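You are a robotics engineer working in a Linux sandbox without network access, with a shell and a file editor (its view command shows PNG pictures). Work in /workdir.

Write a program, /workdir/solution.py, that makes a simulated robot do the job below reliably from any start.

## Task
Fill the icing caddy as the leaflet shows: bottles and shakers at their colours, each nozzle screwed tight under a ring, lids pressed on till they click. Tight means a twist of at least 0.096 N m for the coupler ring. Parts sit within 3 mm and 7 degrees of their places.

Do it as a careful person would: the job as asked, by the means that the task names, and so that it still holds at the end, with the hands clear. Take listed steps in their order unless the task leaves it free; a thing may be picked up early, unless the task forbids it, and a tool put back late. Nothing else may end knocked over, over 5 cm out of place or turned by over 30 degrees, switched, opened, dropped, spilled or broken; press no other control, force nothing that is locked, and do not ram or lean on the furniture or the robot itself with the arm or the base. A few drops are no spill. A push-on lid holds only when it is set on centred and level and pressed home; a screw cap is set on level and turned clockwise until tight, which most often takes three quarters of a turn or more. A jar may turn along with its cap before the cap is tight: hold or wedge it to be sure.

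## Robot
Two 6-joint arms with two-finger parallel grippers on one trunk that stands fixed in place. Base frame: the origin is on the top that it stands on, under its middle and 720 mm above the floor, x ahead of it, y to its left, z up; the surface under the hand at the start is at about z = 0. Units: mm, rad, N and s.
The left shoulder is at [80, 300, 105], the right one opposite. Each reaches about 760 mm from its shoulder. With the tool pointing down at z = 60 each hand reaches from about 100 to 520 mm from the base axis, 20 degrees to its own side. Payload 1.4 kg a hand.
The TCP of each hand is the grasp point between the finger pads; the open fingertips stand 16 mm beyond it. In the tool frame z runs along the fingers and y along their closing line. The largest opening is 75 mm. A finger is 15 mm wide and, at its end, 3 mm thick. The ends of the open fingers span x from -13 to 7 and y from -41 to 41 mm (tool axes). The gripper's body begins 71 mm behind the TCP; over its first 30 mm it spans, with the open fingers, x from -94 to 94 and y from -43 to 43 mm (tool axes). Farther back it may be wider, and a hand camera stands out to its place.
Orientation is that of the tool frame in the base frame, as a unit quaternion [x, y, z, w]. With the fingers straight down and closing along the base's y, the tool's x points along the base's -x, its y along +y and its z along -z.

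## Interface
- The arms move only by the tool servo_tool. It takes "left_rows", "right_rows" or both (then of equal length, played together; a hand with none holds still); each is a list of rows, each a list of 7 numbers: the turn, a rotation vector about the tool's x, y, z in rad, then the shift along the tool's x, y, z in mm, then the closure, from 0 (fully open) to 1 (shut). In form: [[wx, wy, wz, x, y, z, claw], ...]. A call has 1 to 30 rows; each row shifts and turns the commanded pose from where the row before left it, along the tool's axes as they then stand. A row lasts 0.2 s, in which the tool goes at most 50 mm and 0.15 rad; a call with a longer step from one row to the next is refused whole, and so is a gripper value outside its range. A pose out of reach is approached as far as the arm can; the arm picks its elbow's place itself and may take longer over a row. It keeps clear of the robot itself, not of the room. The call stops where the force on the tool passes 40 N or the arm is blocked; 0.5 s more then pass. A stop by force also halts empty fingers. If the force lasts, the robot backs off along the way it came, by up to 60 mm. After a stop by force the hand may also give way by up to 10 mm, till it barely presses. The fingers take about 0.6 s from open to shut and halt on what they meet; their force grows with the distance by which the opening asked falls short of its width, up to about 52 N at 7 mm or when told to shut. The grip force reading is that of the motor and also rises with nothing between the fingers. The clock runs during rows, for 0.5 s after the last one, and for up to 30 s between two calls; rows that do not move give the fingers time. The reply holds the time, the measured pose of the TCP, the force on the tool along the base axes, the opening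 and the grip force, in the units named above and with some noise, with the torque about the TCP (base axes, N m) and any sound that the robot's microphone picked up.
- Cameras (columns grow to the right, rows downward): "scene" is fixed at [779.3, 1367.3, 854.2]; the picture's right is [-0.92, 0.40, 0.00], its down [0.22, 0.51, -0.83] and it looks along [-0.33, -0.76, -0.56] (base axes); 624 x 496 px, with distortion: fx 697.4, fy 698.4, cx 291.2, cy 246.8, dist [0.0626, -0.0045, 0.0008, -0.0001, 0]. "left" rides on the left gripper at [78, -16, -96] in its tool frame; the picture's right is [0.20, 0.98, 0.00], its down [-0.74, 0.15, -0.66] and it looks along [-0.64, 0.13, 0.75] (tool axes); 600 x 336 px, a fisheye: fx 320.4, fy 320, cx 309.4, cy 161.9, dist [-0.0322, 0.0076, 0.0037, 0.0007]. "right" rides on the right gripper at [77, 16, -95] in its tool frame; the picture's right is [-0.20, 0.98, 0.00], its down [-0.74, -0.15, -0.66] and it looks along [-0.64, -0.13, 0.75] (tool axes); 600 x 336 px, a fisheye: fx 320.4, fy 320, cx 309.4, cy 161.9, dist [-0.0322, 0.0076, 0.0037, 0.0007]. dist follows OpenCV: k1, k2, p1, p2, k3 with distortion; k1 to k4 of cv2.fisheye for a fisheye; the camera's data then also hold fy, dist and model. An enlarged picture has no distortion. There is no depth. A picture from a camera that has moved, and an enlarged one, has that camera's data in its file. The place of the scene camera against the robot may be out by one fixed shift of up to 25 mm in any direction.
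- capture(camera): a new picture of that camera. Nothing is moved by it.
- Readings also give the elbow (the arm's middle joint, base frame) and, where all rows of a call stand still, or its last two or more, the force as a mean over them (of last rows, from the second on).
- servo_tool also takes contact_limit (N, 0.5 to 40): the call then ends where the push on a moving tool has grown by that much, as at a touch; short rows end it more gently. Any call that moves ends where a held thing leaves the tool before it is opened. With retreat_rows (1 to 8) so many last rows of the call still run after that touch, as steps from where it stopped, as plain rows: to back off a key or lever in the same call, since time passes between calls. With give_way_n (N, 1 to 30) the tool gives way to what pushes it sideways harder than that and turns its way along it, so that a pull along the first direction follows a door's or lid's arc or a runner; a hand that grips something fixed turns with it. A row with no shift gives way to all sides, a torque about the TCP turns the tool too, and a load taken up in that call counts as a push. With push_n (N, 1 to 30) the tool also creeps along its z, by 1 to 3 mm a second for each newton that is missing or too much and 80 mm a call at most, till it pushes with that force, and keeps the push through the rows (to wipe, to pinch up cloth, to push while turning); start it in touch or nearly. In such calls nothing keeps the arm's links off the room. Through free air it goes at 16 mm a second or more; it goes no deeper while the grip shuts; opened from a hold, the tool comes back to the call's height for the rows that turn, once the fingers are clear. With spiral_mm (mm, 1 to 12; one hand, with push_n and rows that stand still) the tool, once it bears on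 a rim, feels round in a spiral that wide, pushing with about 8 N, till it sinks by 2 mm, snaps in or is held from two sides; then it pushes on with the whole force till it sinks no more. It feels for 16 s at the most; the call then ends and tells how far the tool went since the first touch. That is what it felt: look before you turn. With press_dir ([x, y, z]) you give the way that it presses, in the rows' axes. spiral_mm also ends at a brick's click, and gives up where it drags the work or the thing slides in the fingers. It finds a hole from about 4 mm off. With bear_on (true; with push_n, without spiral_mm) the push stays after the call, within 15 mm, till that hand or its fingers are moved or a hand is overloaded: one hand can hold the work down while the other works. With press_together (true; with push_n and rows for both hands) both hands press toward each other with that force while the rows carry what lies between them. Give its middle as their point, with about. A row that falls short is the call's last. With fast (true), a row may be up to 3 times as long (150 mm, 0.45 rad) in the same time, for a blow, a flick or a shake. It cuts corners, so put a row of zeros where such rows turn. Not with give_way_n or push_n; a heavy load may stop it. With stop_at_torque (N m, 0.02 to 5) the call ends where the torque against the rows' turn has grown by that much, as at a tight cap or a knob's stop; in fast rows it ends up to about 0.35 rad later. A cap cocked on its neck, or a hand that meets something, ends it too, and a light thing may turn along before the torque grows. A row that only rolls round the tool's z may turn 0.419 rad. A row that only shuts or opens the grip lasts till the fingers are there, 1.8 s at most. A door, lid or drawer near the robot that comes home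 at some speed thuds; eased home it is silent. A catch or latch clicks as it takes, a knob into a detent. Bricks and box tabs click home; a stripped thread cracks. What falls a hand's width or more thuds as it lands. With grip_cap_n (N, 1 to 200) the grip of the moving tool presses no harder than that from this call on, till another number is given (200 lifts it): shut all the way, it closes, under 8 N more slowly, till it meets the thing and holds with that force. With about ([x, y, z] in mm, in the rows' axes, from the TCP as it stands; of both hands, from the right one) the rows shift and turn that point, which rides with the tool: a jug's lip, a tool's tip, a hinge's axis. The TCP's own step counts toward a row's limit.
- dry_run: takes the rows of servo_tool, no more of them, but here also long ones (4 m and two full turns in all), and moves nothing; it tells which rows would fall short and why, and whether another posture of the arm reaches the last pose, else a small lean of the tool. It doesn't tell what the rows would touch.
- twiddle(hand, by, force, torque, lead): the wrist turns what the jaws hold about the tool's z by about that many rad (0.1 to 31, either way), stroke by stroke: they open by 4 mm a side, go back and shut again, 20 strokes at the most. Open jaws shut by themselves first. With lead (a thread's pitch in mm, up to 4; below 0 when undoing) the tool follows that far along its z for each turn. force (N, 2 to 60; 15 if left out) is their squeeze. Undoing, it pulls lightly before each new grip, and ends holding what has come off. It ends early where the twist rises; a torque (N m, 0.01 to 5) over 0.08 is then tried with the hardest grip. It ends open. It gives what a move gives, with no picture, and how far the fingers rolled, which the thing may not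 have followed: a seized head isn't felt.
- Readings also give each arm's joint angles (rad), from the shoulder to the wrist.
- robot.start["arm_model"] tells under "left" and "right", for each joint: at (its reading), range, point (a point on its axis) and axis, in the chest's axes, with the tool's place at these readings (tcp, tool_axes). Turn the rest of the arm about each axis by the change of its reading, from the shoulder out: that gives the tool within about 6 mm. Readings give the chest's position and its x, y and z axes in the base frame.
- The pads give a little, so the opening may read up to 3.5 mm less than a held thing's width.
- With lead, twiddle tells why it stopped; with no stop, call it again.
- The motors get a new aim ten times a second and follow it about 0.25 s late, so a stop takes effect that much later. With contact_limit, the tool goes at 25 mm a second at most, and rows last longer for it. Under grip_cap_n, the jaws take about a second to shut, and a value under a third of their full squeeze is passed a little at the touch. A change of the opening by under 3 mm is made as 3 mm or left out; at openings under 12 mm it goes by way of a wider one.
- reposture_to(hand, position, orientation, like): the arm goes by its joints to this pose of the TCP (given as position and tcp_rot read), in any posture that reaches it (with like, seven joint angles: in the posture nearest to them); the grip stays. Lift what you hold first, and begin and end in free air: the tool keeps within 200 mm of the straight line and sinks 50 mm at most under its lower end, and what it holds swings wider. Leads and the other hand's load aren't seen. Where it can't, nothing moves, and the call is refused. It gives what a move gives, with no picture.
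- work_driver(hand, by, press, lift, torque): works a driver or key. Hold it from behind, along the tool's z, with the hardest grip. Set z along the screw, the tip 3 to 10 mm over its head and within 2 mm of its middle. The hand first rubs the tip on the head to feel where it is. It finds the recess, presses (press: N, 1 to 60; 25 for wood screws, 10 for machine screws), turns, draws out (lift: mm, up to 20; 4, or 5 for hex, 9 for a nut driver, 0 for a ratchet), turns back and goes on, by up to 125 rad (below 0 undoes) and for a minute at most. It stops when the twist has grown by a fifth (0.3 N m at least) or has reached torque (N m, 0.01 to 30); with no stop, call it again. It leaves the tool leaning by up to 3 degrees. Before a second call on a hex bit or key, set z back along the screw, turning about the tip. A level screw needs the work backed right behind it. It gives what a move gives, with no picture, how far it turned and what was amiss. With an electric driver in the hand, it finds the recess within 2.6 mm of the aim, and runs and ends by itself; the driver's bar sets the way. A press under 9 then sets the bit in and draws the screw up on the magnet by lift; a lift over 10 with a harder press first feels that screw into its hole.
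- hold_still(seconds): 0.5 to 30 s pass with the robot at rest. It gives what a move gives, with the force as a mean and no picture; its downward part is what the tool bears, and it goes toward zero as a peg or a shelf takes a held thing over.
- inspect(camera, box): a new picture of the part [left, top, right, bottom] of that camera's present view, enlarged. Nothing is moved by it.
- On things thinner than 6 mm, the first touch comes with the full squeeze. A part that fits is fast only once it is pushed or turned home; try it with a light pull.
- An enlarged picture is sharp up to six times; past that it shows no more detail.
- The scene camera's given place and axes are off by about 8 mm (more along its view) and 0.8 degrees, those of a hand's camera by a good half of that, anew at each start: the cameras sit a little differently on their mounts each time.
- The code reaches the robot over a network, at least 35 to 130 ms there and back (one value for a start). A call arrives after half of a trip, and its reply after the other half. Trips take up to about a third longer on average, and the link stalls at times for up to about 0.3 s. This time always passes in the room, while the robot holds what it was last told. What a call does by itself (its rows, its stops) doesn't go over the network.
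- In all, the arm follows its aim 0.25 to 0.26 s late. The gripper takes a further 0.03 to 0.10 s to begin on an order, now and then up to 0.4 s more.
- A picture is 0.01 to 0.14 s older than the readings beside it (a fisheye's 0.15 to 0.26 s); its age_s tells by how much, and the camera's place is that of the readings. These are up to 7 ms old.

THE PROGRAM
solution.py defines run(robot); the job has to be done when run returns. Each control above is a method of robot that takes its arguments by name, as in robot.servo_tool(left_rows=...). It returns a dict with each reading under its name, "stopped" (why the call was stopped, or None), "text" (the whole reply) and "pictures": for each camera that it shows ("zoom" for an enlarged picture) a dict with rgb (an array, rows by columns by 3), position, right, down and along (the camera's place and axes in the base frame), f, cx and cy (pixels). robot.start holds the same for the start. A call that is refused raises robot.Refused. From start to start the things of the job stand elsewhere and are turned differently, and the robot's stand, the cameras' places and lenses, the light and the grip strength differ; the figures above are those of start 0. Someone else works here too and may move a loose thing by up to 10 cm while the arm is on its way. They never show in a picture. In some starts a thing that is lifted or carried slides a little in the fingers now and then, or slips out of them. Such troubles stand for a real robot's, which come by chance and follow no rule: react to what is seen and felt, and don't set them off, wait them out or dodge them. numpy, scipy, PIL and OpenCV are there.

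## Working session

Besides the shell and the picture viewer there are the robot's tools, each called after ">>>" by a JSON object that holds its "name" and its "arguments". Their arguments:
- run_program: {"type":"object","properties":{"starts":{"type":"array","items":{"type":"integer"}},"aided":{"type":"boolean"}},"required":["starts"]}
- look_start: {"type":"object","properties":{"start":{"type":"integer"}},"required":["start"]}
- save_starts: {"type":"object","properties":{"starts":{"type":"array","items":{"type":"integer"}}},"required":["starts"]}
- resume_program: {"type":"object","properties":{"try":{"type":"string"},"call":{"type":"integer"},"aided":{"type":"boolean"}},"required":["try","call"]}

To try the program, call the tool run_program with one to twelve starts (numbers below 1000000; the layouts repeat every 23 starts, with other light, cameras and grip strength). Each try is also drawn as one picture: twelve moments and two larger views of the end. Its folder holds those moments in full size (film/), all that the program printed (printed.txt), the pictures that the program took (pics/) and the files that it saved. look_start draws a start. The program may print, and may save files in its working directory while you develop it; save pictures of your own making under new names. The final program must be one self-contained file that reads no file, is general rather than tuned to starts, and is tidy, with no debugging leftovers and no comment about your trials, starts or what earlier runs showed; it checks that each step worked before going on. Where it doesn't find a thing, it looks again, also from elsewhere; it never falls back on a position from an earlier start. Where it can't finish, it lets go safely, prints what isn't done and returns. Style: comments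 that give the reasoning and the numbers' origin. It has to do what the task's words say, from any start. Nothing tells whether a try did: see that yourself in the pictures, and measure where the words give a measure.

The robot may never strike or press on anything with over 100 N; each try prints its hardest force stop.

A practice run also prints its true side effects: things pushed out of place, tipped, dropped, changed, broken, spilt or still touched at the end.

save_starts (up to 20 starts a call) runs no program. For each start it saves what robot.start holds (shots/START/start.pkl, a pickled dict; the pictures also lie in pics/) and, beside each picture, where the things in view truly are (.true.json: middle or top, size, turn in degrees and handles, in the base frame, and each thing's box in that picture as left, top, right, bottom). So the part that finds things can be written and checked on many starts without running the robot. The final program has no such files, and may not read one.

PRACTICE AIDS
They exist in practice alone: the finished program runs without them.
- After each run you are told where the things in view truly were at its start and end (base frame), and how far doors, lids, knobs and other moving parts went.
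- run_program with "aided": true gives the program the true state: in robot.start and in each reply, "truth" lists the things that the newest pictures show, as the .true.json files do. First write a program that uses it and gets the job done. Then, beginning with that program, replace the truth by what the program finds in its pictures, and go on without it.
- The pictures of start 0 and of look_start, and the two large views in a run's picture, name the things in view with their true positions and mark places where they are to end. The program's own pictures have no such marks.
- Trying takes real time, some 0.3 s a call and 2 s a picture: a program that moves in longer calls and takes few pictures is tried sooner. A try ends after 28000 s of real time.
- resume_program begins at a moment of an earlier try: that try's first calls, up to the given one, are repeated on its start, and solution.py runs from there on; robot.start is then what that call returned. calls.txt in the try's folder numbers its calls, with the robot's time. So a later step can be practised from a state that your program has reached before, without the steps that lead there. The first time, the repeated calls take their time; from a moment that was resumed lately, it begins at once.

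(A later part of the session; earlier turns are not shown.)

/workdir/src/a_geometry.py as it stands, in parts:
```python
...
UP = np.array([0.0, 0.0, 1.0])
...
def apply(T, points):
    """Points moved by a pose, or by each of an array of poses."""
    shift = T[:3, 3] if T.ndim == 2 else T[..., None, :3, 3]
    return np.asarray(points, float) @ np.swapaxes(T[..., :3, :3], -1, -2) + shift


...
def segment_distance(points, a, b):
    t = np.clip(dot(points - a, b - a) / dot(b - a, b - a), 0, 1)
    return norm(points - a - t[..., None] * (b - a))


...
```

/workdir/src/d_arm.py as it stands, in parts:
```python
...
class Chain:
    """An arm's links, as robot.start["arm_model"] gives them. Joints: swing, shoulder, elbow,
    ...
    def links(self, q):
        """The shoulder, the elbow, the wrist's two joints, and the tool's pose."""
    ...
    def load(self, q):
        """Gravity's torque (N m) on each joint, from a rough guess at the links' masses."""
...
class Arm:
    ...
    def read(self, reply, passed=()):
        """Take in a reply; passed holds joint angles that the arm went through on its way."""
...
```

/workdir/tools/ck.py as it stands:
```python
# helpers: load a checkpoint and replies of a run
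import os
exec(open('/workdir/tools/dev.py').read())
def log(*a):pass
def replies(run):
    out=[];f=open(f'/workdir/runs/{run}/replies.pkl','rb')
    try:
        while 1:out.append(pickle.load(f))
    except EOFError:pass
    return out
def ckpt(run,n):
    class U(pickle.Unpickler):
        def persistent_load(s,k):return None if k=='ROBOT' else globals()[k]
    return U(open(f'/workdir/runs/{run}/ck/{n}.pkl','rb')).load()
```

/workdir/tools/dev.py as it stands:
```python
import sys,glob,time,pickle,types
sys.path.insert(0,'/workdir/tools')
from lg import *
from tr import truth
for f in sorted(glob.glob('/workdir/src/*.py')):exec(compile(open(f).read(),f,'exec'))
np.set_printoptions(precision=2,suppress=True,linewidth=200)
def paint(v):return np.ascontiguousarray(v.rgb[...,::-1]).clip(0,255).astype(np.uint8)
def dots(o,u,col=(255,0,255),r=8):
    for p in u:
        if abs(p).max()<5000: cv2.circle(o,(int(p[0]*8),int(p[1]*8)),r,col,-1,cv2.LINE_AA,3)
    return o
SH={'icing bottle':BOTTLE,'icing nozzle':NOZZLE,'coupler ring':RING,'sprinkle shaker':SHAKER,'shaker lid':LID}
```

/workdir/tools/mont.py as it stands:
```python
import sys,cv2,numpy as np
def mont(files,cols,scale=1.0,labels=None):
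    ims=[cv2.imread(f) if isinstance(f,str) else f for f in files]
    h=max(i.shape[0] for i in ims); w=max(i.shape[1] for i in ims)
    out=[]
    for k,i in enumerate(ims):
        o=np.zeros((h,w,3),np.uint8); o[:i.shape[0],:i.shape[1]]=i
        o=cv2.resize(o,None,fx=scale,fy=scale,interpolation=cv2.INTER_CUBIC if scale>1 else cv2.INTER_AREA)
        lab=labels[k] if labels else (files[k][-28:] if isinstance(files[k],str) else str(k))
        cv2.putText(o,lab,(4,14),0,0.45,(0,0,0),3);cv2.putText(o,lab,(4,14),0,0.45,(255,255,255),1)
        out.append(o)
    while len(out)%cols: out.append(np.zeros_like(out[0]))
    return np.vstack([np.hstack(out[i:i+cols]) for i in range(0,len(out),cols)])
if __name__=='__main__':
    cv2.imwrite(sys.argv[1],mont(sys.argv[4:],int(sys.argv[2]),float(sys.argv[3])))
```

```bash
cd /workdir && cat > exp/q4.py <<'E'
exec(open('/workdir/tools/ck.py').read())
A=pickle.load(open('/tmp/dry.pkl','rb'));bad=A[:,1]>0;q=A[:,10:];c=Chain('left');sh,el,pi,ya,T=c.links(q)
F={}
tg={'col':(c.base-UP*105,c.base+UP*0),'colhi':(c.base-UP*105,c.base+UP*40),'basept':(c.base,c.base+UP*.01),'sh':(sh,sh+.01),'upper':(sh,el),'uplow':(sh,(sh+el)/2),'basedn':(c.base-UP*105,c.base-UP*50)}
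pts={'pi':pi,'ya':ya,'mid':(pi+ya)/2}
for x in (-90,-44,0,40,80):
    for z in (-166,-130,-100,-70,-40,0):pts[f't{x},{z}']=apply(T,[[x,0,z]])[:,0]
for a,p in pts.items():
    for b,(u,v) in tg.items():F[a+' '+b]=segment_distance(p,u,v)
F['-q3']=-q[:,2];F['-q4']=-q[:,3];F['-q34']=-q[:,2]-q[:,3]
for k in (.3,.5,.7):F[f'-q3-{k}q4']=-q[:,2]-k*q[:,3]
left=np.ones(len(q),bool)
for it in range(5):
    best=[]
    for n,f in F.items():
        o=np.argsort(f[left]);gain=np.cumsum(np.where(bad[left][o],1,-3));k=gain.argmax();best.append((gain[k],n,f[left][o][k],bad[left][o][:k+1].sum(),(~bad[left][o][:k+1]).sum()))
    best.sort(reverse=True);print([(n,round(float(t),2),int(a),int(b)) for g,n,t,a,b in best[:4]]);left&=F[best[0][1]]>best[0][2];print('left bad',(bad&left).sum())
print(np.c_[A[:,:3],q,T[:,:3,3]][bad&left][:14])
E
export OPENBLAS_NUM_THREADS=1; timeout 100 python3 exp/q4.py
```

```text
[('t-44,-40 col', 134.99, 166, 12), ('t-44,-40 basept', 134.99, 146, 6), ('t-44,-40 upper', 121.73, 160, 13), ('t-44,-40 uplow', 121.73, 160, 13)]
left bad 148
[('t80,-130 upper', 60.17, 48, 6), ('t80,-130 uplow', 60.17, 48, 6), ('t80,-130 sh', 60.45, 31, 3), ('t80,-130 colhi', 65.43, 42, 7)]
left bad 100
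[('t40,-166 upper', 67.95, 8, 1), ('t40,-166 uplow', 67.95, 8, 1), ('t-44,-40 basedn', 138.99, 5, 0), ('t80,-166 basedn', 67.66, 4, 0)]
left bad 92
[('t-44,-40 basedn', 138.99, 5, 0), ('t0,-40 basedn', 123.57, 9, 2), ('t-90,-70 col', 122.88, 3, 0), ('t-90,-130 upper', 94.68, 3, 0)]
left bad 87
[('t-90,-130 basedn', 128.43, 3, 0), ('t-90,-100 basedn', 130.33, 3, 0), ('t80,-130 colhi', 53.51, 2, 0), ('t-90,-70 upper', 94.55, 2, 0)]
left bad 84
[[  1.     1.    10.    -1.43  -0.54   2.65   0.33   0.6    1.58  41.78  18.26  74.56]
 [  1.     1.    37.    -1.18  -0.61   2.39   1.3    0.35   0.58  66.08 196.31  88.83]
 [  1.     1.     9.    -1.38  -0.73   2.67   0.97   0.72   1.74  14.02 133.55  50.08]
 [  1.     1.     5.    -1.18  -0.18   2.31   0.57   0.86  -1.09  17.16   3.68 137.01]
 [  1.     1.   103.    -1.35   0.05   2.53   1.04   0.87  -0.42 -53.   170.34  63.26]
 [  1.     1.    48.    -0.82  -0.18   2.65   0.92   0.61  -0.68  36.72 153.08  29.27]
 [  1.     1.     7.    -1.26  -0.92   2.83   0.69  -0.44   1.84 217.23 165.28  67.54]
 [  1.     1.    79.    -1.08  -0.06   2.52   1.14   0.62  -0.48  -2.01 174.61  56.01]
 [  1.     1.    23.    -1.15  -0.62   2.46   0.83   0.53   0.31  67.63 102.66  94.29]
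 [  1.     1.     8.    -0.42  -1.16   2.61   1.16   0.75  -0.41  74.62 155.25 120.9 ]
 [  1.     1.    19.    -1.4    0.08   2.22   1.02   0.46   0.24  26.72 108.8   33.75]
 [  1.     1.    20.    -1.06  -0.09   2.37   1.3    0.49   1.14  73.17 189.76  44.56]
 [  1.     1.    13.    -1.11  -0.77   2.61   1.03   0.44   1.34  94.23 155.98  51.65]
 [  1.     1.     5.    -0.62  -0.92   2.63   1.04   0.04   1.51 203.47 242.89  65.05]]
```

```bash
cd /workdir && cat > exp/q5.py <<'E'
exec(open('/workdir/tools/ck.py').read())
from scipy.optimize import minimize
A=pickle.load(open('/tmp/dry.pkl','rb'));bad=A[:,1]>0;q=A[:,10:].copy();L=A[:,0]>0;q[~L]*=[-1,1,1,1,-1,-1]
c=Chain('left');sh,el,pi,ya,T=c.links(q)
F={}
tg={'col':(c.base-UP*105,c.base+UP*0),'upper':(sh,el),'mast':(UP*0,UP*105),'mast2':(UP*0,UP*400),'pole':(UP*70,np.array([-165,0,600.])),'bar':(UP*105,c.base),'barlow':(UP*0,c.base-UP*105),'bar0':(UP*105,np.array([0,300,105.]))}
pts={'pi':pi,'ya':ya,'mid':(pi+ya)/2,'el':el,'fore':(el+pi)/2}
for x in (-90,-65,-44,-20,0,40,80):
    for z in (-166,-130,-100,-70,-55,-40,-20,0):pts[f't{x},{z}']=apply(T,[[x,0,z]])[:,0]
for a,p in pts.items():
    for b,(u,v) in tg.items():F[a+' '+b]=segment_distance(p,u,v)
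left=np.ones(len(q),bool)
for it in range(6):
    best=[]
    for n,f in F.items():
        o=np.argsort(f[left]);gain=np.cumsum(np.where(bad[left][o],1,-2));k=gain.argmax();best.append((gain[k],n,f[left][o][k],bad[left][o][:k+1].sum(),(~bad[left][o][:k+1]).sum()))
    best.sort(reverse=True);print([(n,round(float(t),1),int(a),int(b)) for g,n,t,a,b in best[:4]]);left&=F[best[0][1]]>best[0][2];print('left bad',(bad&left).sum(),'ok',(~bad&left).sum())
print(np.c_[A[:,:3],q,T[:,:3,3]][bad&left][:10])
side,out=pickle.load(open(f'runs/024_start0/dry.pkl','rb'));print([r for q,r in out if 'no cl' in r][:2])
E
export OPENBLAS_NUM_THREADS=1; timeout 100 python3 exp/q5.py
```

```text
[('t-44,-40 col', 135.0, 166, 12), ('t-44,-55 col', 135.9, 178, 21), ('t-20,-70 col', 130.1, 188, 26), ('t-44,-55 upper', 118.3, 167, 16)]
left bad 148 ok 454
[('t80,-130 upper', 60.2, 48, 6), ('t80,-130 col', 76.1, 44, 8), ('t80,-166 upper', 47.3, 35, 5), ('t80,-100 col', 87.1, 62, 19)]
left bad 100 ok 448
[('t0,-70 barlow', 126.4, 23, 5), ('t-20,-100 barlow', 141.5, 19, 3), ('t0,-40 barlow', 96.4, 16, 2), ('t0,-100 barlow', 139.3, 18, 3)]
left bad 77 ok 443
[('t0,0 pole', 57.6, 4, 0), ('t0,0 mast2', 54.7, 4, 0), ('t0,0 mast', 54.8, 4, 0), ('t0,-55 pole', 97.7, 4, 0)]
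left bad 73 ok 443
[('t-44,-55 upper', 112.1, 4, 0), ('t40,-166 upper', 67.9, 5, 1), ('t40,-166 col', 80.1, 5, 1), ('t-90,-130 upper', 99.5, 5, 1)]
left bad 69 ok 443
[('t40,-166 upper', 67.9, 5, 1), ('t40,-166 col', 80.1, 5, 1), ('t-90,-130 upper', 99.5, 5, 1), ('t80,0 bar0', 7.8, 2, 0)]
left bad 64 ok 442
[[  1.     1.    37.    -1.18  -0.61   2.39   1.3    0.35   0.58  66.08 196.31  88.83]
 [  1.     1.     7.    -1.26  -0.92   2.83   0.69  -0.44   1.84 217.23 165.28  67.54]
 [  1.     1.    23.    -1.15  -0.62   2.46   0.83   0.53   0.31  67.63 102.66  94.29]
 [  1.     1.     8.    -0.42  -1.16   2.61   1.16   0.75  -0.41  74.62 155.25 120.9 ]
 [  1.     1.    13.    -1.11  -0.77   2.61   1.03   0.44   1.34  94.23 155.98  51.65]
 [  1.     1.    53.    -0.57  -0.28   2.47   1.34   0.75   1.21  83.31 186.44  64.03]
 [  1.     1.    64.    -0.47  -1.19   2.72   0.46   0.22   0.39 245.98 182.63 135.55]
 [  1.     1.    26.     0.54  -1.09   2.67   1.07   0.77   1.12 207.23 286.87  81.91]
 [  1.     1.    99.     0.5   -1.05   2.62   0.98  -0.37   0.53 135.01 432.17  93.53]
 [  1.     1.     6.     0.38  -1.02   2.47   0.82   0.23   0.42 243.5  351.2  147.11]]
["left hand would fall short: row 1 (row 1: the arm would meet the robot's body; short by 38.0 mm and 0.384 rad; no clear posture reaches the last pose from here; it does with the tool turned by [0.105, 0.227, 0.052] rad about the base axes)", "left hand would fall short: row 1 (row 1: the arm would meet the robot's body; short by 19.0 mm and 0.314 rad; no clear posture reaches the last pose from here)"]
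```

```bash
cd /workdir && for r in 0 3 7 8; do echo "== $r"; awk '$2=="guess" && $6>0.55 {k=$1; if($5>b[k]){b[k]=$5;n[k]=$3" "$4}} $2=="found"{f[$1]=1} END{for(k in b) if(!(k in f) && b[k]>=0.28) printf "%s:%s:%s ", k,n[k],b[k]; c=0; for(k in b) if(!(k in f)) c++; print "| unfound marks", c}' runs/022_start$r/log.txt | cut -c1-900; done; cd runs/022_start0/fits; python3 ../../../tools/mont.py /workdir/v/a.png 4 0.5 $(ls 631_found* 935_found* 891_found* 051_found* 333_found* 394_found* 758_found* 661_found*)
```

```text
== 0
14:nozzle 101:0.30 37:nozzle 104:0.34 264:shaker 90:0.31 381:nozzle 104:0.37 397:nozzle 103:0.30 448:nozzle 105:0.40 473:nozzle 99:0.30 474:nozzle 98:0.33 481:shaker 89:0.30 491:shaker 89:0.28 505:shaker 91:0.32 506:shaker 91:0.33 588:shaker 89:0.31 590:shaker 91:0.28 597:nozzle 105:0.31 604:shaker 93:0.29 605:shaker 89:0.30 609:nozzle 109:0.34 610:shaker 91:0.31 611:shaker 89:0.28 619:nozzle 114:0.29 637:nozzle 104:0.31 684:nozzle 105:0.39 706:nozzle 102:0.32 709:shaker 91:0.29 710:shaker 89:0.31 728:nozzle 109:0.41 729:shaker 89:0.31 730:shaker 89:0.30 731:nozzle 109:0.46 734:nozzle 104:0.32 746:shaker 0:0.28 832:nozzle 104:0.36 834:nozzle 106:0.42 860:nozzle 104:0.32 864:shaker 89:0.30 876:shaker 2:0.31 890:shaker 89:0.36 892:nozzle 110:0.34 903:shaker 92:0.30 913:nozzle 103:0.36 943:nozzle 101:0.31 953:shaker 96:0.34 955:shaker 96:0.32 967:nozzle 109:0.28 1002:nozzle 104:0.39 1035:sh
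== 3
14:nozzle 103:0.32 20:nozzle 104:0.28 44:nozzle 103:0.40 50:nozzle 102:0.28 392:ring 110:0.51 393:nozzle 100:0.29 400:shaker 85:0.30 | unfound marks 42
== 7
17:nozzle 0:0.35 67:shaker 89:0.31 | unfound marks 22
== 8
19:nozzle 105:0.33 54:shaker 93:0.32 57:shaker 92:0.30 64:shaker 6:0.30 78:shaker 90:0.30 309:shaker 89:0.30 | unfound marks 28
```

View /workdir/v/a.png

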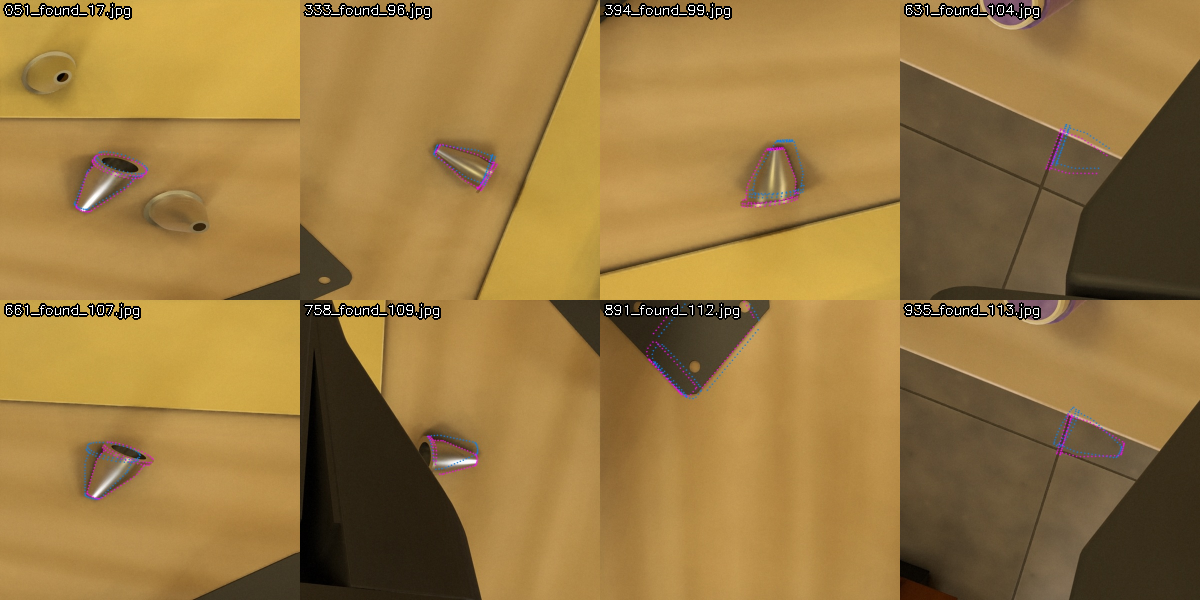

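```bash
cd /workdir && wc -l src/*.py && cat exp/main.py exp/devlog.py tools/build.py
```

```text
  135 src/a_geometry.py
  221 src/b_shapes.py
   44 src/bb_kinds.py
  222 src/c_vision.py
  203 src/d_arm.py
  190 src/e_world.py
   81 src/ee_room.py
  102 src/ef_pilot.py
  257 src/f_eyes.py
  114 src/g_plan.py
  351 src/h_job.py
    6 src/i_run.py
 1926 total
def run(robot):
    robot=Rec(robot);j=J[0]=resumed(robot)
    try:
        if not j:j=J[0]=Job(robot);j.begin();say('cpu',time.process_time(),{k.name:len(j.world.all(k)) for k in KINDS})
        say('caddy',j.world.caddy.local[:3,3],bearing(j.world.caddy.local[:3,0])/DEG)
        for places in j.steps[:3]:j.complete(places)
        j.finish()
        j.eyes.survey(j.world.caddy.local[:3,3],{k:0 for k in KINDS})
        say('caddy',j.world.caddy.local[:3,3],bearing(j.world.caddy.local[:3,0])/DEG)
    except Abort:print('ABORT')
    except Exception:
        say(traceback.format_exc());print('CRASH',traceback.format_exc()[-300:])
    print('undone',[p.name for p in sum(j.steps,[]) if not p.done],'cpu',int(time.process_time()))
import pickle,time,os,sys,traceback,re
np.set_printoptions(precision=1,suppress=True,linewidth=200)
OUT=open('log.txt','w');J=[None];NCALL=[0];NF=[0]
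def say(*a):print(NCALL[0],*a,file=OUT,flush=True)
def nm(t):return t.kind.name if t.kind else type(t.shape).__name__
def dg(m):return 'rot %s xyz %s'%(m[:3]/DEG,m[3:])
def snap(name,view,fit):
    o=np.ascontiguousarray(view.rgb[...,::-1]).clip(0,255).astype(np.uint8)
    for T,col in((fit.guess,(255,128,0)),(fit.pose,(255,0,255))):
        for p in view.pixel(fit.outline(T)[0]):cv2.circle(o,(int(p[0]*8),int(p[1]*8)),7,col,-1,cv2.LINE_AA,3)
    os.makedirs('fits',exist_ok=True);NF[0]+=1;cv2.imwrite('fits/%03d_%s_%d.jpg'%(NCALL[0],name,NF[0]),o)
def short(r):
    s=J[0].arm.side;extra=[l for l in r['text'].split('\n') if not re.match(r'(left|right|chest|time)[_ :]',l)]
    return 't %s F %s M %s open %s gf %s %s %s'%(r.get('time'),r[s+'_wrist_force'],r[s+'_moment'],r[s+'_opening'],r[s+'_grip_force'],r['stopped'] or '',' | '.join(extra))
class Abort(BaseException):pass
NT=[0];MAXT=[3]
def log(tag,*a):
    W=J[0].world
    if tag=='TROUBLE':
        NT[0]+=1
        if NT[0]>MAXT[0]:say('TROUBLE',a[0]);raise Abort
    if tag=='checkpoint':checkpoint(J[0])
    elif tag=='fit':
        t,f,v=a;say('  fit',nm(t),'%.2f %.2f'%(f.score,f.shown),dg(step_between(f.guess,f.pose)))
        if f.shown>.05 and (W.held or f.score<.45):snap(nm(t),v,f)
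    elif tag=='guess':
        k,f,v,c=a;say('    guess',k.name,int(lean(W.pose(W.camera)@f.pose)/DEG),'%.2f %.2f'%(f.score,f.shown),None if c is None else (c*100).round())
    elif tag=='found':
        t,f,v=a;say('found',nm(t),apply(t.local,UP*t.shape.height/2),int(lean(t.local)/DEG),'%.2f'%f.score,(t.colour*100).round());snap('found',v,f)
    elif tag=='move':say('  move',((J[0].arm.q-a[1])*1000).round(),short(a[0]))
    elif tag=='plan':
        band,tool,halt,thing,place=a[1];say('PLAN',place.name,'%.1f'%a[0],'at',thing.local[:3,3],'lean',int(lean(thing.local)/DEG),'w',band.width,'q',W.chain.joints(tool).round(2).tolist(),'tilt',180-int(lean(tool)/DEG),'halt',None if halt is None else (halt[:3,3],int(lean(halt)/DEG)))
    elif tag in('pickmiss','hover','seated'):say(tag,dg(a[0]))
    elif tag=='pushed':say(tag,dg(a[0]))
    elif tag=='placed':say(tag,a[0],dg(a[1]))
    elif tag in('grip','reply'):say(tag,short(a[0]))
    elif tag=='down':say(tag,a[0][:3,3],int(lean(a[0])/DEG))
    else:say(tag,*[round(float(x),2) if isinstance(x,(float,np.floating)) else x for x in a])
class Rec:
    def __init__(s,r):s.r=r;s.start=r.start;s.Refused=r.Refused;s.f=open('replies.pkl','wb');pickle.dump(r.start,s.f)
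    def __getattr__(s,name):
        def call(**kw):
            rep=getattr(s.r,name)(**kw);NCALL[0]+=1
            lite=dict(rep,pictures={k:{a:b for a,b in p.items() if a!='rgb'} for k,p in rep.get('pictures',{}).items()})
            pickle.dump((name,kw,lite),s.f);s.f.flush();return rep
        return call
def _names():return {id(v):k for k,v in _G.items() if isinstance(v,(type,Solid,Kind))}
_G=globals()
def checkpoint(j):
    names=_names();os.makedirs('ck',exist_ok=True)
    class P(pickle.Pickler):
        def persistent_id(s,o):return 'ROBOT' if isinstance(o,Rec) else names.get(id(o)) if getattr(o,'__module__','').startswith('<') else None
    with open('ck/%d.pkl'%NCALL[0],'wb') as f:P(f).dump(j)
    say('CHECKPOINT',NCALL[0])
def resumed(robot):
    if robot.start.get('time',0)<1:return None
    run,n=open('/workdir/exp/resume.txt').read().split();NCALL[0]=int(n)
    class U(pickle.Unpickler):
        def persistent_load(s,k):return robot if k=='ROBOT' else _G[k]
    return U(open(f'/workdir/runs/{run}/ck/{n}.pkl','rb')).load()
import sys,glob
parts=sorted(glob.glob('/workdir/src/*.py'))+sys.argv[1:]
open('/workdir/solution.py','w').write('\n\n'.join(open(p).read().rstrip('\n')+'\n' for p in parts))
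```

```bash
cd /workdir && cat src/a_geometry.py src/b_shapes.py src/bb_kinds.py
```

```text
import contextlib
import itertools

import cv2
import numpy as np
from scipy.ndimage import gaussian_filter1d, minimum_filter
from scipy.optimize import linear_sum_assignment
from scipy.spatial.transform import Rotation

cv2.setNumThreads(1)  # the pictures are small, and the room's clock runs on processor time

# ---------------------------------------------------------------------------------------------
# Geometry. A pose is a 4 x 4 matrix; lengths are in mm and angles in rad. A "step" is a small
# change of a pose: a rotation vector about the pose's own origin, then a shift (parent's axes).
# ---------------------------------------------------------------------------------------------
DEG = np.pi / 180
UP = np.array([0.0, 0.0, 1.0])


def dot(a, b):
    return np.einsum("...i,...i->...", a, b)


def norm(v):
    return np.sqrt(dot(v, v))


def unit(v):
    v = np.asarray(v, float)
    return v / np.maximum(norm(v), 1e-12)[..., None]


def wrap(angle, period=2 * np.pi):
    return (angle + period / 2) % period - period / 2


def bearing(v):
    return np.arctan2(v[1], v[0])


def heading(angle):
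    return np.array([np.cos(angle), np.sin(angle), 0.0])


def rotation(vector):
    return cv2.Rodrigues(np.asarray(vector, float))[0]


def about(axis, angle):
    """Rotation about coordinate axis 0, 1 or 2; the angle may be an array."""
    c, s = np.cos(angle), np.sin(angle)
    i, j = (axis + 1) % 3, (axis + 2) % 3
    R = np.zeros(np.shape(angle) + (3, 3))
    R[..., axis, axis] = 1
    R[..., i, i], R[..., i, j], R[..., j, i], R[..., j, j] = c, -s, s, c
    return R


def turn_onto(a, b):
    """The least rotation that takes the unit vector a onto b."""
    axis = np.cross(a, b)
    if norm(axis) < 1e-9:
        axis = np.cross(a, [0.6, 0.8, 0.0] if abs(a[2]) > 0.5 else UP)
    return rotation(unit(axis) * np.arctan2(norm(np.cross(a, b)), a @ b))


def pose(R=np.eye(3), p=(0.0, 0.0, 0.0)):
    R, p = np.asarray(R), np.asarray(p)
    T = np.zeros(np.broadcast_shapes(R.shape[:-2], p.shape[:-1]) + (4, 4))
    T[..., :3, :3], T[..., :3, 3], T[..., 3, 3] = R, p, 1
    return T


def inverse(T):
    return pose(T[:3, :3].T, -T[:3, :3].T @ T[:3, 3])


def apply(T, points):
    """Points moved by a pose, or by each of an array of poses."""
    shift = T[:3, 3] if T.ndim == 2 else T[..., None, :3, 3]
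    return np.asarray(points, float) @ np.swapaxes(T[..., :3, :3], -1, -2) + shift


def shifted(T, shift):
    T = T.copy()
    T[..., :3, 3] += shift
    return T


def stepped(T, step):
    return pose(rotation(step[:3]) @ T[:3, :3], T[:3, 3] + step[3:])


def step_between(A, B):
    turn = Rotation.from_matrix(B[:3, :3] @ A[:3, :3].T).as_rotvec()
    return np.r_[turn, B[:3, 3] - A[:3, 3]]


def lean(T):
    """Angle between a pose's z axis and the vertical."""
    return np.arccos(np.clip(T[2, 2], -1, 1))


def spread(tilt=0.0, spin=0.0, across=0.0, height=0.0):
    """Covariance of a step from its standard deviations, in degrees and mm."""
    return np.diag(np.square([tilt * DEG, tilt * DEG, spin * DEG, across, across, height]))


def in_axes(covariance, R):
    """A step's covariance after its axes have been turned by R."""
    B = np.kron(np.eye(2), R)
    return B @ covariance @ B.T


def box_distance(points, half):
    d = np.abs(points) - half
    return norm(np.maximum(d, 0)) + np.minimum(d.max(-1), 0)


def segment_distance(points, a, b):
    t = np.clip(dot(points - a, b - a) / dot(b - a, b - a), 0, 1)
    return norm(points - a - t[..., None] * (b - a))


def polygon_distance(points, corners):
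    """Signed distance of plane points from a polygon, negative inside."""
    distance = np.full(points.shape[:-1], np.inf)
    inside = np.zeros(points.shape[:-1], bool)
    x, y = points[..., 0], points[..., 1]
    for a, b in zip(corners, np.roll(corners, -1, 0)):
        distance = np.minimum(distance, segment_distance(points, a, b))
        if a[1] != b[1]:
            crossing = a[0] + (y - a[1]) * (b[0] - a[0]) / (b[1] - a[1])
            inside ^= ((a[1] > y) != (b[1] > y)) & (x < crossing)
    return np.where(inside, -distance, distance)
# ---------------------------------------------------------------------------------------------
# Shapes. Each has its foot at the origin and gives its signed distance, and its outline as seen
# from an eye (points with tangents).
# ---------------------------------------------------------------------------------------------
def line(a, b, pitch=2.0):
    a, b = np.asarray(a, float), np.asarray(b, float)
    count = max(1, round(norm(b - a) / pitch))
    along = (np.arange(count)[:, None] + 0.5) / count
    return a + along * (b - a), np.tile(unit(b - a), (count, 1))


def circle(radius, centre, count):
    a = np.arange(count) * 2 * np.pi / count
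    out = np.c_[np.cos(a), np.sin(a), 0 * a]
    return centre + radius * out, np.cross(UP, out)


def joined(edges):
    return tuple(np.concatenate(part) for part in zip(*edges))


class Solid:
    @property
    def size(self):
        """The radius of a ball round the shape's middle that holds it."""
        return np.hypot(self.radius, self.height / 2)

    def outline(self, eye):
        """The edges that the body does not hide itself."""
        points, tangents = self.edges(eye)
        way = np.geomspace(1, self.height + self.radius, 20)[:, None]
        sight = points[:, None] + unit(eye - points)[:, None] * way
        free = self.distance(sight).min(1) > -0.25
        return points[free], tangents[free]


class Turned(Solid):
    """A body of revolution. The profile (r, z) runs outward along the foot, up, and inward.

    Rims show where they stand against the background; those named as creases show all round,
    and so do the painted marks (circles as radius and centre).
    """

    CELL = 0.2  # mm between the entries of the distance table

    def __init__(self, profile, creases=(), marks=()):
        self.profile = profile = np.array(profile, float)
        self.radius, self.height = profile.max(0)
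        sides = unit(np.roll(profile, -1, 0) - profile)
        normals = sides[:, ::-1] * [1, -1]
        self.walls = [(a, b, n) for a, b, n in zip(profile, profile[1:], normals)
                      if n[0] > 0.3 and norm(b - a) > 3]
        rims = []
        for i, (r, z) in enumerate(profile):
            if r > 0:
                points, tangents = circle(r, UP * z, int(16 + 2 * r))
                out = np.cross(tangents, UP)
                faces = np.stack([out * n[0] + UP * n[1] for n in (normals[i - 1], normals[i])], 1)
                rims.append((points, tangents, faces, np.full(len(points), i in creases)))
        for r, centre in marks:
            points, tangents = circle(r, np.array(centre), int(4 + 3 * r))
            rims.append((points, tangents, np.tile(UP, (len(points), 2, 1)),
                         np.ones(len(points), bool)))
        self.rims = joined(rims)
        self.skin = self.rims[0]
        r, z = np.meshgrid(np.arange(0, self.radius + 4, self.CELL),
                           np.arange(-4, self.height + 4, self.CELL), indexing="ij")
        across_axis = np.where(profile * [1, 0] + [0, 1] == 0, -20, profile)
        self.table = polygon_distance(np.stack([r, z], -1), across_axis)

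    def distance(self, points):
        at = np.stack([np.hypot(points[..., 0], points[..., 1]), points[..., 2] + 4], -1) / self.CELL
        cell = np.clip(np.round(at), 0, np.array(self.table.shape) - 1).astype(int)
        beyond = np.maximum(norm(at - cell) - 1, 0) * self.CELL
        return self.table[cell[..., 0], cell[..., 1]] + beyond

    def edges(self, eye):
        points, tangents, faces, crease = self.rims
        facing = np.einsum("nki,ni->nk", faces, eye - points) > 0
        shows = (facing[:, 0] != facing[:, 1]) | (crease & facing[:, 0])
        edges = [(points[shows], tangents[shows])]
        for a, b, n in self.walls:  # a cone's two lines that the sight grazes
            cosine = (a[0] - n[1] / n[0] * (eye[2] - a[1])) / max(np.hypot(*eye[:2]), 1e-6)
            for side in (-1, 1) if abs(cosine) < 1 else ():
                out = heading(bearing(eye) + side * np.arccos(cosine))
                edges.append(line(out * a[0] + UP * a[1], out * b[0] + UP * b[1]))
        return joined(edges)


class Bottle(Solid):
    """A square body with rounded edges under a turned neck."""

    def __init__(self, width, shoulder, rounding, neck):
        self.neck, self.rounding, self.middle = neck, rounding, UP * shoulder / 2
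        self.core = np.array([width, width, shoulder]) / 2 - rounding
        self.radius, self.height = norm(self.core[:2]) + rounding, neck.height
        self.skin = np.vstack([neck.skin] + [rectangle(UP * z, (width / 2,) * 2, 4)[0]
                                             for z in np.linspace(0, shoulder, 4)])

    def distance(self, points):
        return np.minimum(box_distance(points - self.middle, self.core) - self.rounding,
                          self.neck.distance(points))

    def edges(self, eye):
        edges = [self.neck.edges(eye)]
        for axis, *signs in itertools.product(range(3), (-1, 1), (-1, 1)):
            way, quadrant = np.eye(3)[axis], np.insert(signs, axis, 0)
            middle = self.middle + quadrant * self.core
            out = unit(np.cross(way, eye - middle))
            out *= np.sign(out @ quadrant)
            if (out * quadrant).min() >= 0:  # the sight grazes this rounded edge
                middle = middle + self.rounding * out
                edges.append(line(middle - way * self.core, middle + way * self.core, 3))
        return joined(edges)


def rectangle(centre, half, pitch):
    corners = np.add(centre, np.array([[1, 1, 0], [-1, 1, 0], [-1, -1, 0], [1, -1, 0]]) * [*half, 0])
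    return joined([line(a, b, pitch) for a, b in zip(corners, np.roll(corners, -1, 0))])


class Board(Solid):
    """A flat slab of which the upper face's border shows."""

    def __init__(self, length, width, height):
        self.half = np.array([length, width, height]) / 2
        self.radius, self.height = norm(self.half[:2]), height
        self.border = rectangle(UP * height, self.half[:2], 7)

    def distance(self, points):
        return box_distance(points - UP * self.half, self.half)

    def outline(self, eye):
        return self.border


class Caddy(Board):
    """The block with a row of square pockets and a row of round ones, each above its label."""

    def __init__(self):
        super().__init__(260.0, 132.0, 28.0)
        self.floor, self.square, self.round = 6.0, 21.0, 17.0  # the pockets' floor and half widths
        self.squares = np.array([[x, 34, self.height] for x in (-96, -32, 32, 96)])
        self.rounds = np.array([[x, -30, self.height] for x in (-64, 0, 64)])
        self.labels = np.vstack([self.squares - [0, 30.5, 0], self.rounds - [0, 26.4, 0]])
        self.border = joined([self.border]
                             + [rectangle(p, (self.square,) * 2, 5) for p in self.squares]
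                             + [circle(self.round, p, 22) for p in self.rounds]
                             + [rectangle(p, (17.15, 5.55), 4) for p in self.labels])

    def distance(self, points):
        plan = points[..., None, :2]
        wall = np.minimum(np.abs(plan - self.squares[:, :2]).max(-1).min(-1) - self.square,
                          norm(plan - self.rounds[:, :2]).min(-1) - self.round)
        return np.maximum(super().distance(points), -np.maximum(wall, self.floor - points[..., 2]))


class Gripper(Solid):
    """The gripper in the tool's frame, as measured in the cameras' pictures."""

    TIP, FRONT = 16.0, 6.9  # the fingertips' z; the x of the fingers' straight side
    radius, height = 95.0, -90.0  # a ball round fingers and body, as for the other shapes
    # Corners of a finger, with y counted outward from the opening, and the edges that show.
    CORNERS = np.array([[6.77, 2.55, 16], [6.92, 7.25, -11.24], [6.6, 24.94, -53],
                        [-5.82, -0.18, 16], [-53.76, 2.24, -39], [6.23, 0.07, 16]])
    EDGES = ((0, 1), (1, 2), (3, 4), (5, 3))

    def __init__(self, opening):
        self.opening = opening

    @staticmethod
    def thickness(z):
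        return np.interp(z, [-53, -11.2, 16], [25, 7.25, 2.55])

    @staticmethod
    def back(z):
        return np.interp(z, [-52, -48, 16], [-88, -62, -5.8])

    def distance(self, points):
        x, y, z = np.moveaxis(points, -1, 0)
        y = np.abs(y) - self.opening / 2
        finger = np.max([-y, y - self.thickness(z), x - self.FRONT, 0.75 * (self.back(z) - x),
                         z - self.TIP, -75 - z], 0)
        return np.minimum(finger, box_distance(points - [-41, 0, -85], [50, 44, 16]))

    def outline(self, eye):
        edges = []
        for side, (i, j) in itertools.product((-1, 1), self.EDGES):
            a, b = (self.CORNERS[[i, j]] + [0, self.opening / 2, 0]) * [1, side, 1]
            edges.append(line(a + 0.08 * (b - a), b - 0.12 * (b - a), 2.5))
        return joined(edges)

    def balls(self, camera):
        """Balls (x, y, z, radius) that stand for the hand; the fingers are a skin of points."""
        balls = []
        for z in (16, 11, 5, -2, -11, -20, -30, -40, -51):
            across = np.linspace(self.back(z), self.FRONT, int(2 - self.back(z) / 6.5))
            skin = [(x, self.thickness(z)) for x in across] + [(x, 0) for x in across[[0, -1]]]
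            balls += [(x, side * (y + self.opening / 2), z, 0) for x, y in skin for side in (-1, 1)]
        balls += itertools.product(np.linspace(-80, -2, 5), (-32, -11, 11, 32), [-81], [13])
        balls += [(-44, 0, z, 31) for z in (-110, -135)]  # the roll motor
        lens = camera + [10, 0, -3]
        balls += [(*p, 7) for p in np.linspace([-16, 0, -118], lens, 8)] + [(*lens, 16)]
        return np.array(balls, float)


# The parts, with their sizes as measured in close pictures (their outer sizes are round numbers).
BOTTLE = Bottle(40, 62, 3.7, Turned(
    [(0, 62), (12.3, 62), (12.3, 77.5), (7.9, 77.5), (7.9, 84.5), (6.35, 86), (0, 86)],
    creases=[1], marks=[(5, (0, 0, 86))]))
NOZZLE = Turned([(0, 0), (11.77, 0), (11.77, 1.7), (9.68, 1.7), (9.68, 11), (3.6, 32), (0, 32)],
                creases=[1, 2, 3, 5], marks=[(2.3, (0, 0, 32))])
RING = Turned([(13, 0), (17.05, 0), (17.05, 15), (10.45, 15), (10.45, 11), (13, 11)],
              creases=[1, 2, 3])
SHAKER = Turned([(0, 0), (14.9, 0), (16, 1.1), (16, 42.7), (14.9, 43.8), (14, 43.8), (14, 49.6),
                 (11.6, 52), (0, 52)], creases=[5], marks=[(11.6, (0, 0, 52))])
LID = Turned([(0, 0), (17, 0), (17, 11.6), (15.6, 13), (0, 13)], creases=[1],
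             marks=[(1.65, UP * 13 + 7.1 * (k > 0) * heading(k * np.pi / 4)) for k in range(9)])
CADDY = Caddy()
MAT = Board(780, 300, 6)
PLATE = Board(72, 200, 14)  # under an arm's column
def laid(shape, tilt, turn):
    """The pose of a shape that leans by tilt toward the bearing turn (degrees) and touches z = 0."""
    T = pose(about(2, turn * DEG) @ about(1, tilt * DEG))
    return shifted(T, -UP * apply(T, shape.skin)[:, 2].min())


class Band:
    """A belt round a part by which it is held, from the height low up.

    tools holds the tool's poses in the part's frame, by pitch and by spin about the part's axis.
    At a pitch of 0 the fingers point along that axis; at a positive one the camera is uppermost.
    """

    def __init__(self, width, low, bite, pitches, spins=24):
        self.width, self.pitches = width, np.array(pitches) * DEG
        # The axis crosses the pads bite mm behind their ends, which are 12.6 mm wide.
        middle = low + np.maximum(bite * np.cos(self.pitches), 0) + 6.3 * np.abs(np.sin(self.pitches))
        R = about(1, np.pi + self.pitches)
        tools = pose(R, middle[:, None] * UP - R @ [0.5, 0, Gripper.TIP - bite])
        self.tools = pose(about(2, np.arange(spins) * 2 * np.pi / spins)) @ tools[:, None]


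class Kind:
    """A kind of part: how many there are, how one may rest, and where it is held."""

    def __init__(self, name, shape, count, paint, bands, tilts, rights, turns=(0,)):
        self.name, self.shape, self.count, self.bands = name, shape, count, bands
        self.paint = circle(paint[0], UP * paint[1], 16)[0]  # points that show its colour
        self.tilts = tilts  # the leans at which it rests when it does not stand, in degrees
        self.rights = rights  # let go at this lean, half of that at which it tips, it stands up
        self.standing = [laid(shape, 0, turn) for turn in turns]
        self.fallen = [[laid(shape, tilt, turn) for turn in range(0, 360, 15 if tilt < 180 else 360)]
                       for tilt in tilts]


PITCHES = [0] + [side * p for p in (7, 14, *range(21, 120, 7)) for side in (-1, 1)]
BOTTLES = Kind("bottle", BOTTLE, 4, (17, 52), [Band(40, 38, 12, PITCHES, 4),
                                               Band(24.6, 64.5, 6, range(-70, 30, 7))],
               [90], 8, range(0, 90, 15))
NOZZLES = Kind("nozzle", NOZZLE, 4, (3, 20), [Band(19.4, 3.8, 4.5, PITCHES)], [104.5], 25)
RINGS = Kind("ring", RING, 4, (14, 13), [Band(34.1, 3.5, 5, PITCHES + [140, -140])], [90, 180], 25)
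SHAKERS = Kind("shaker", SHAKER, 3, (8, 34), [Band(32, 26, 6, PITCHES)], [90], 8)
LIDS = Kind("lid", LID, 3, (12, 11), [Band(34, 3, 5, PITCHES + [140, -140])], [90, 180], 25, (0, 22))
KINDS = (BOTTLES, NOZZLES, RINGS, SHAKERS, LIDS)
```

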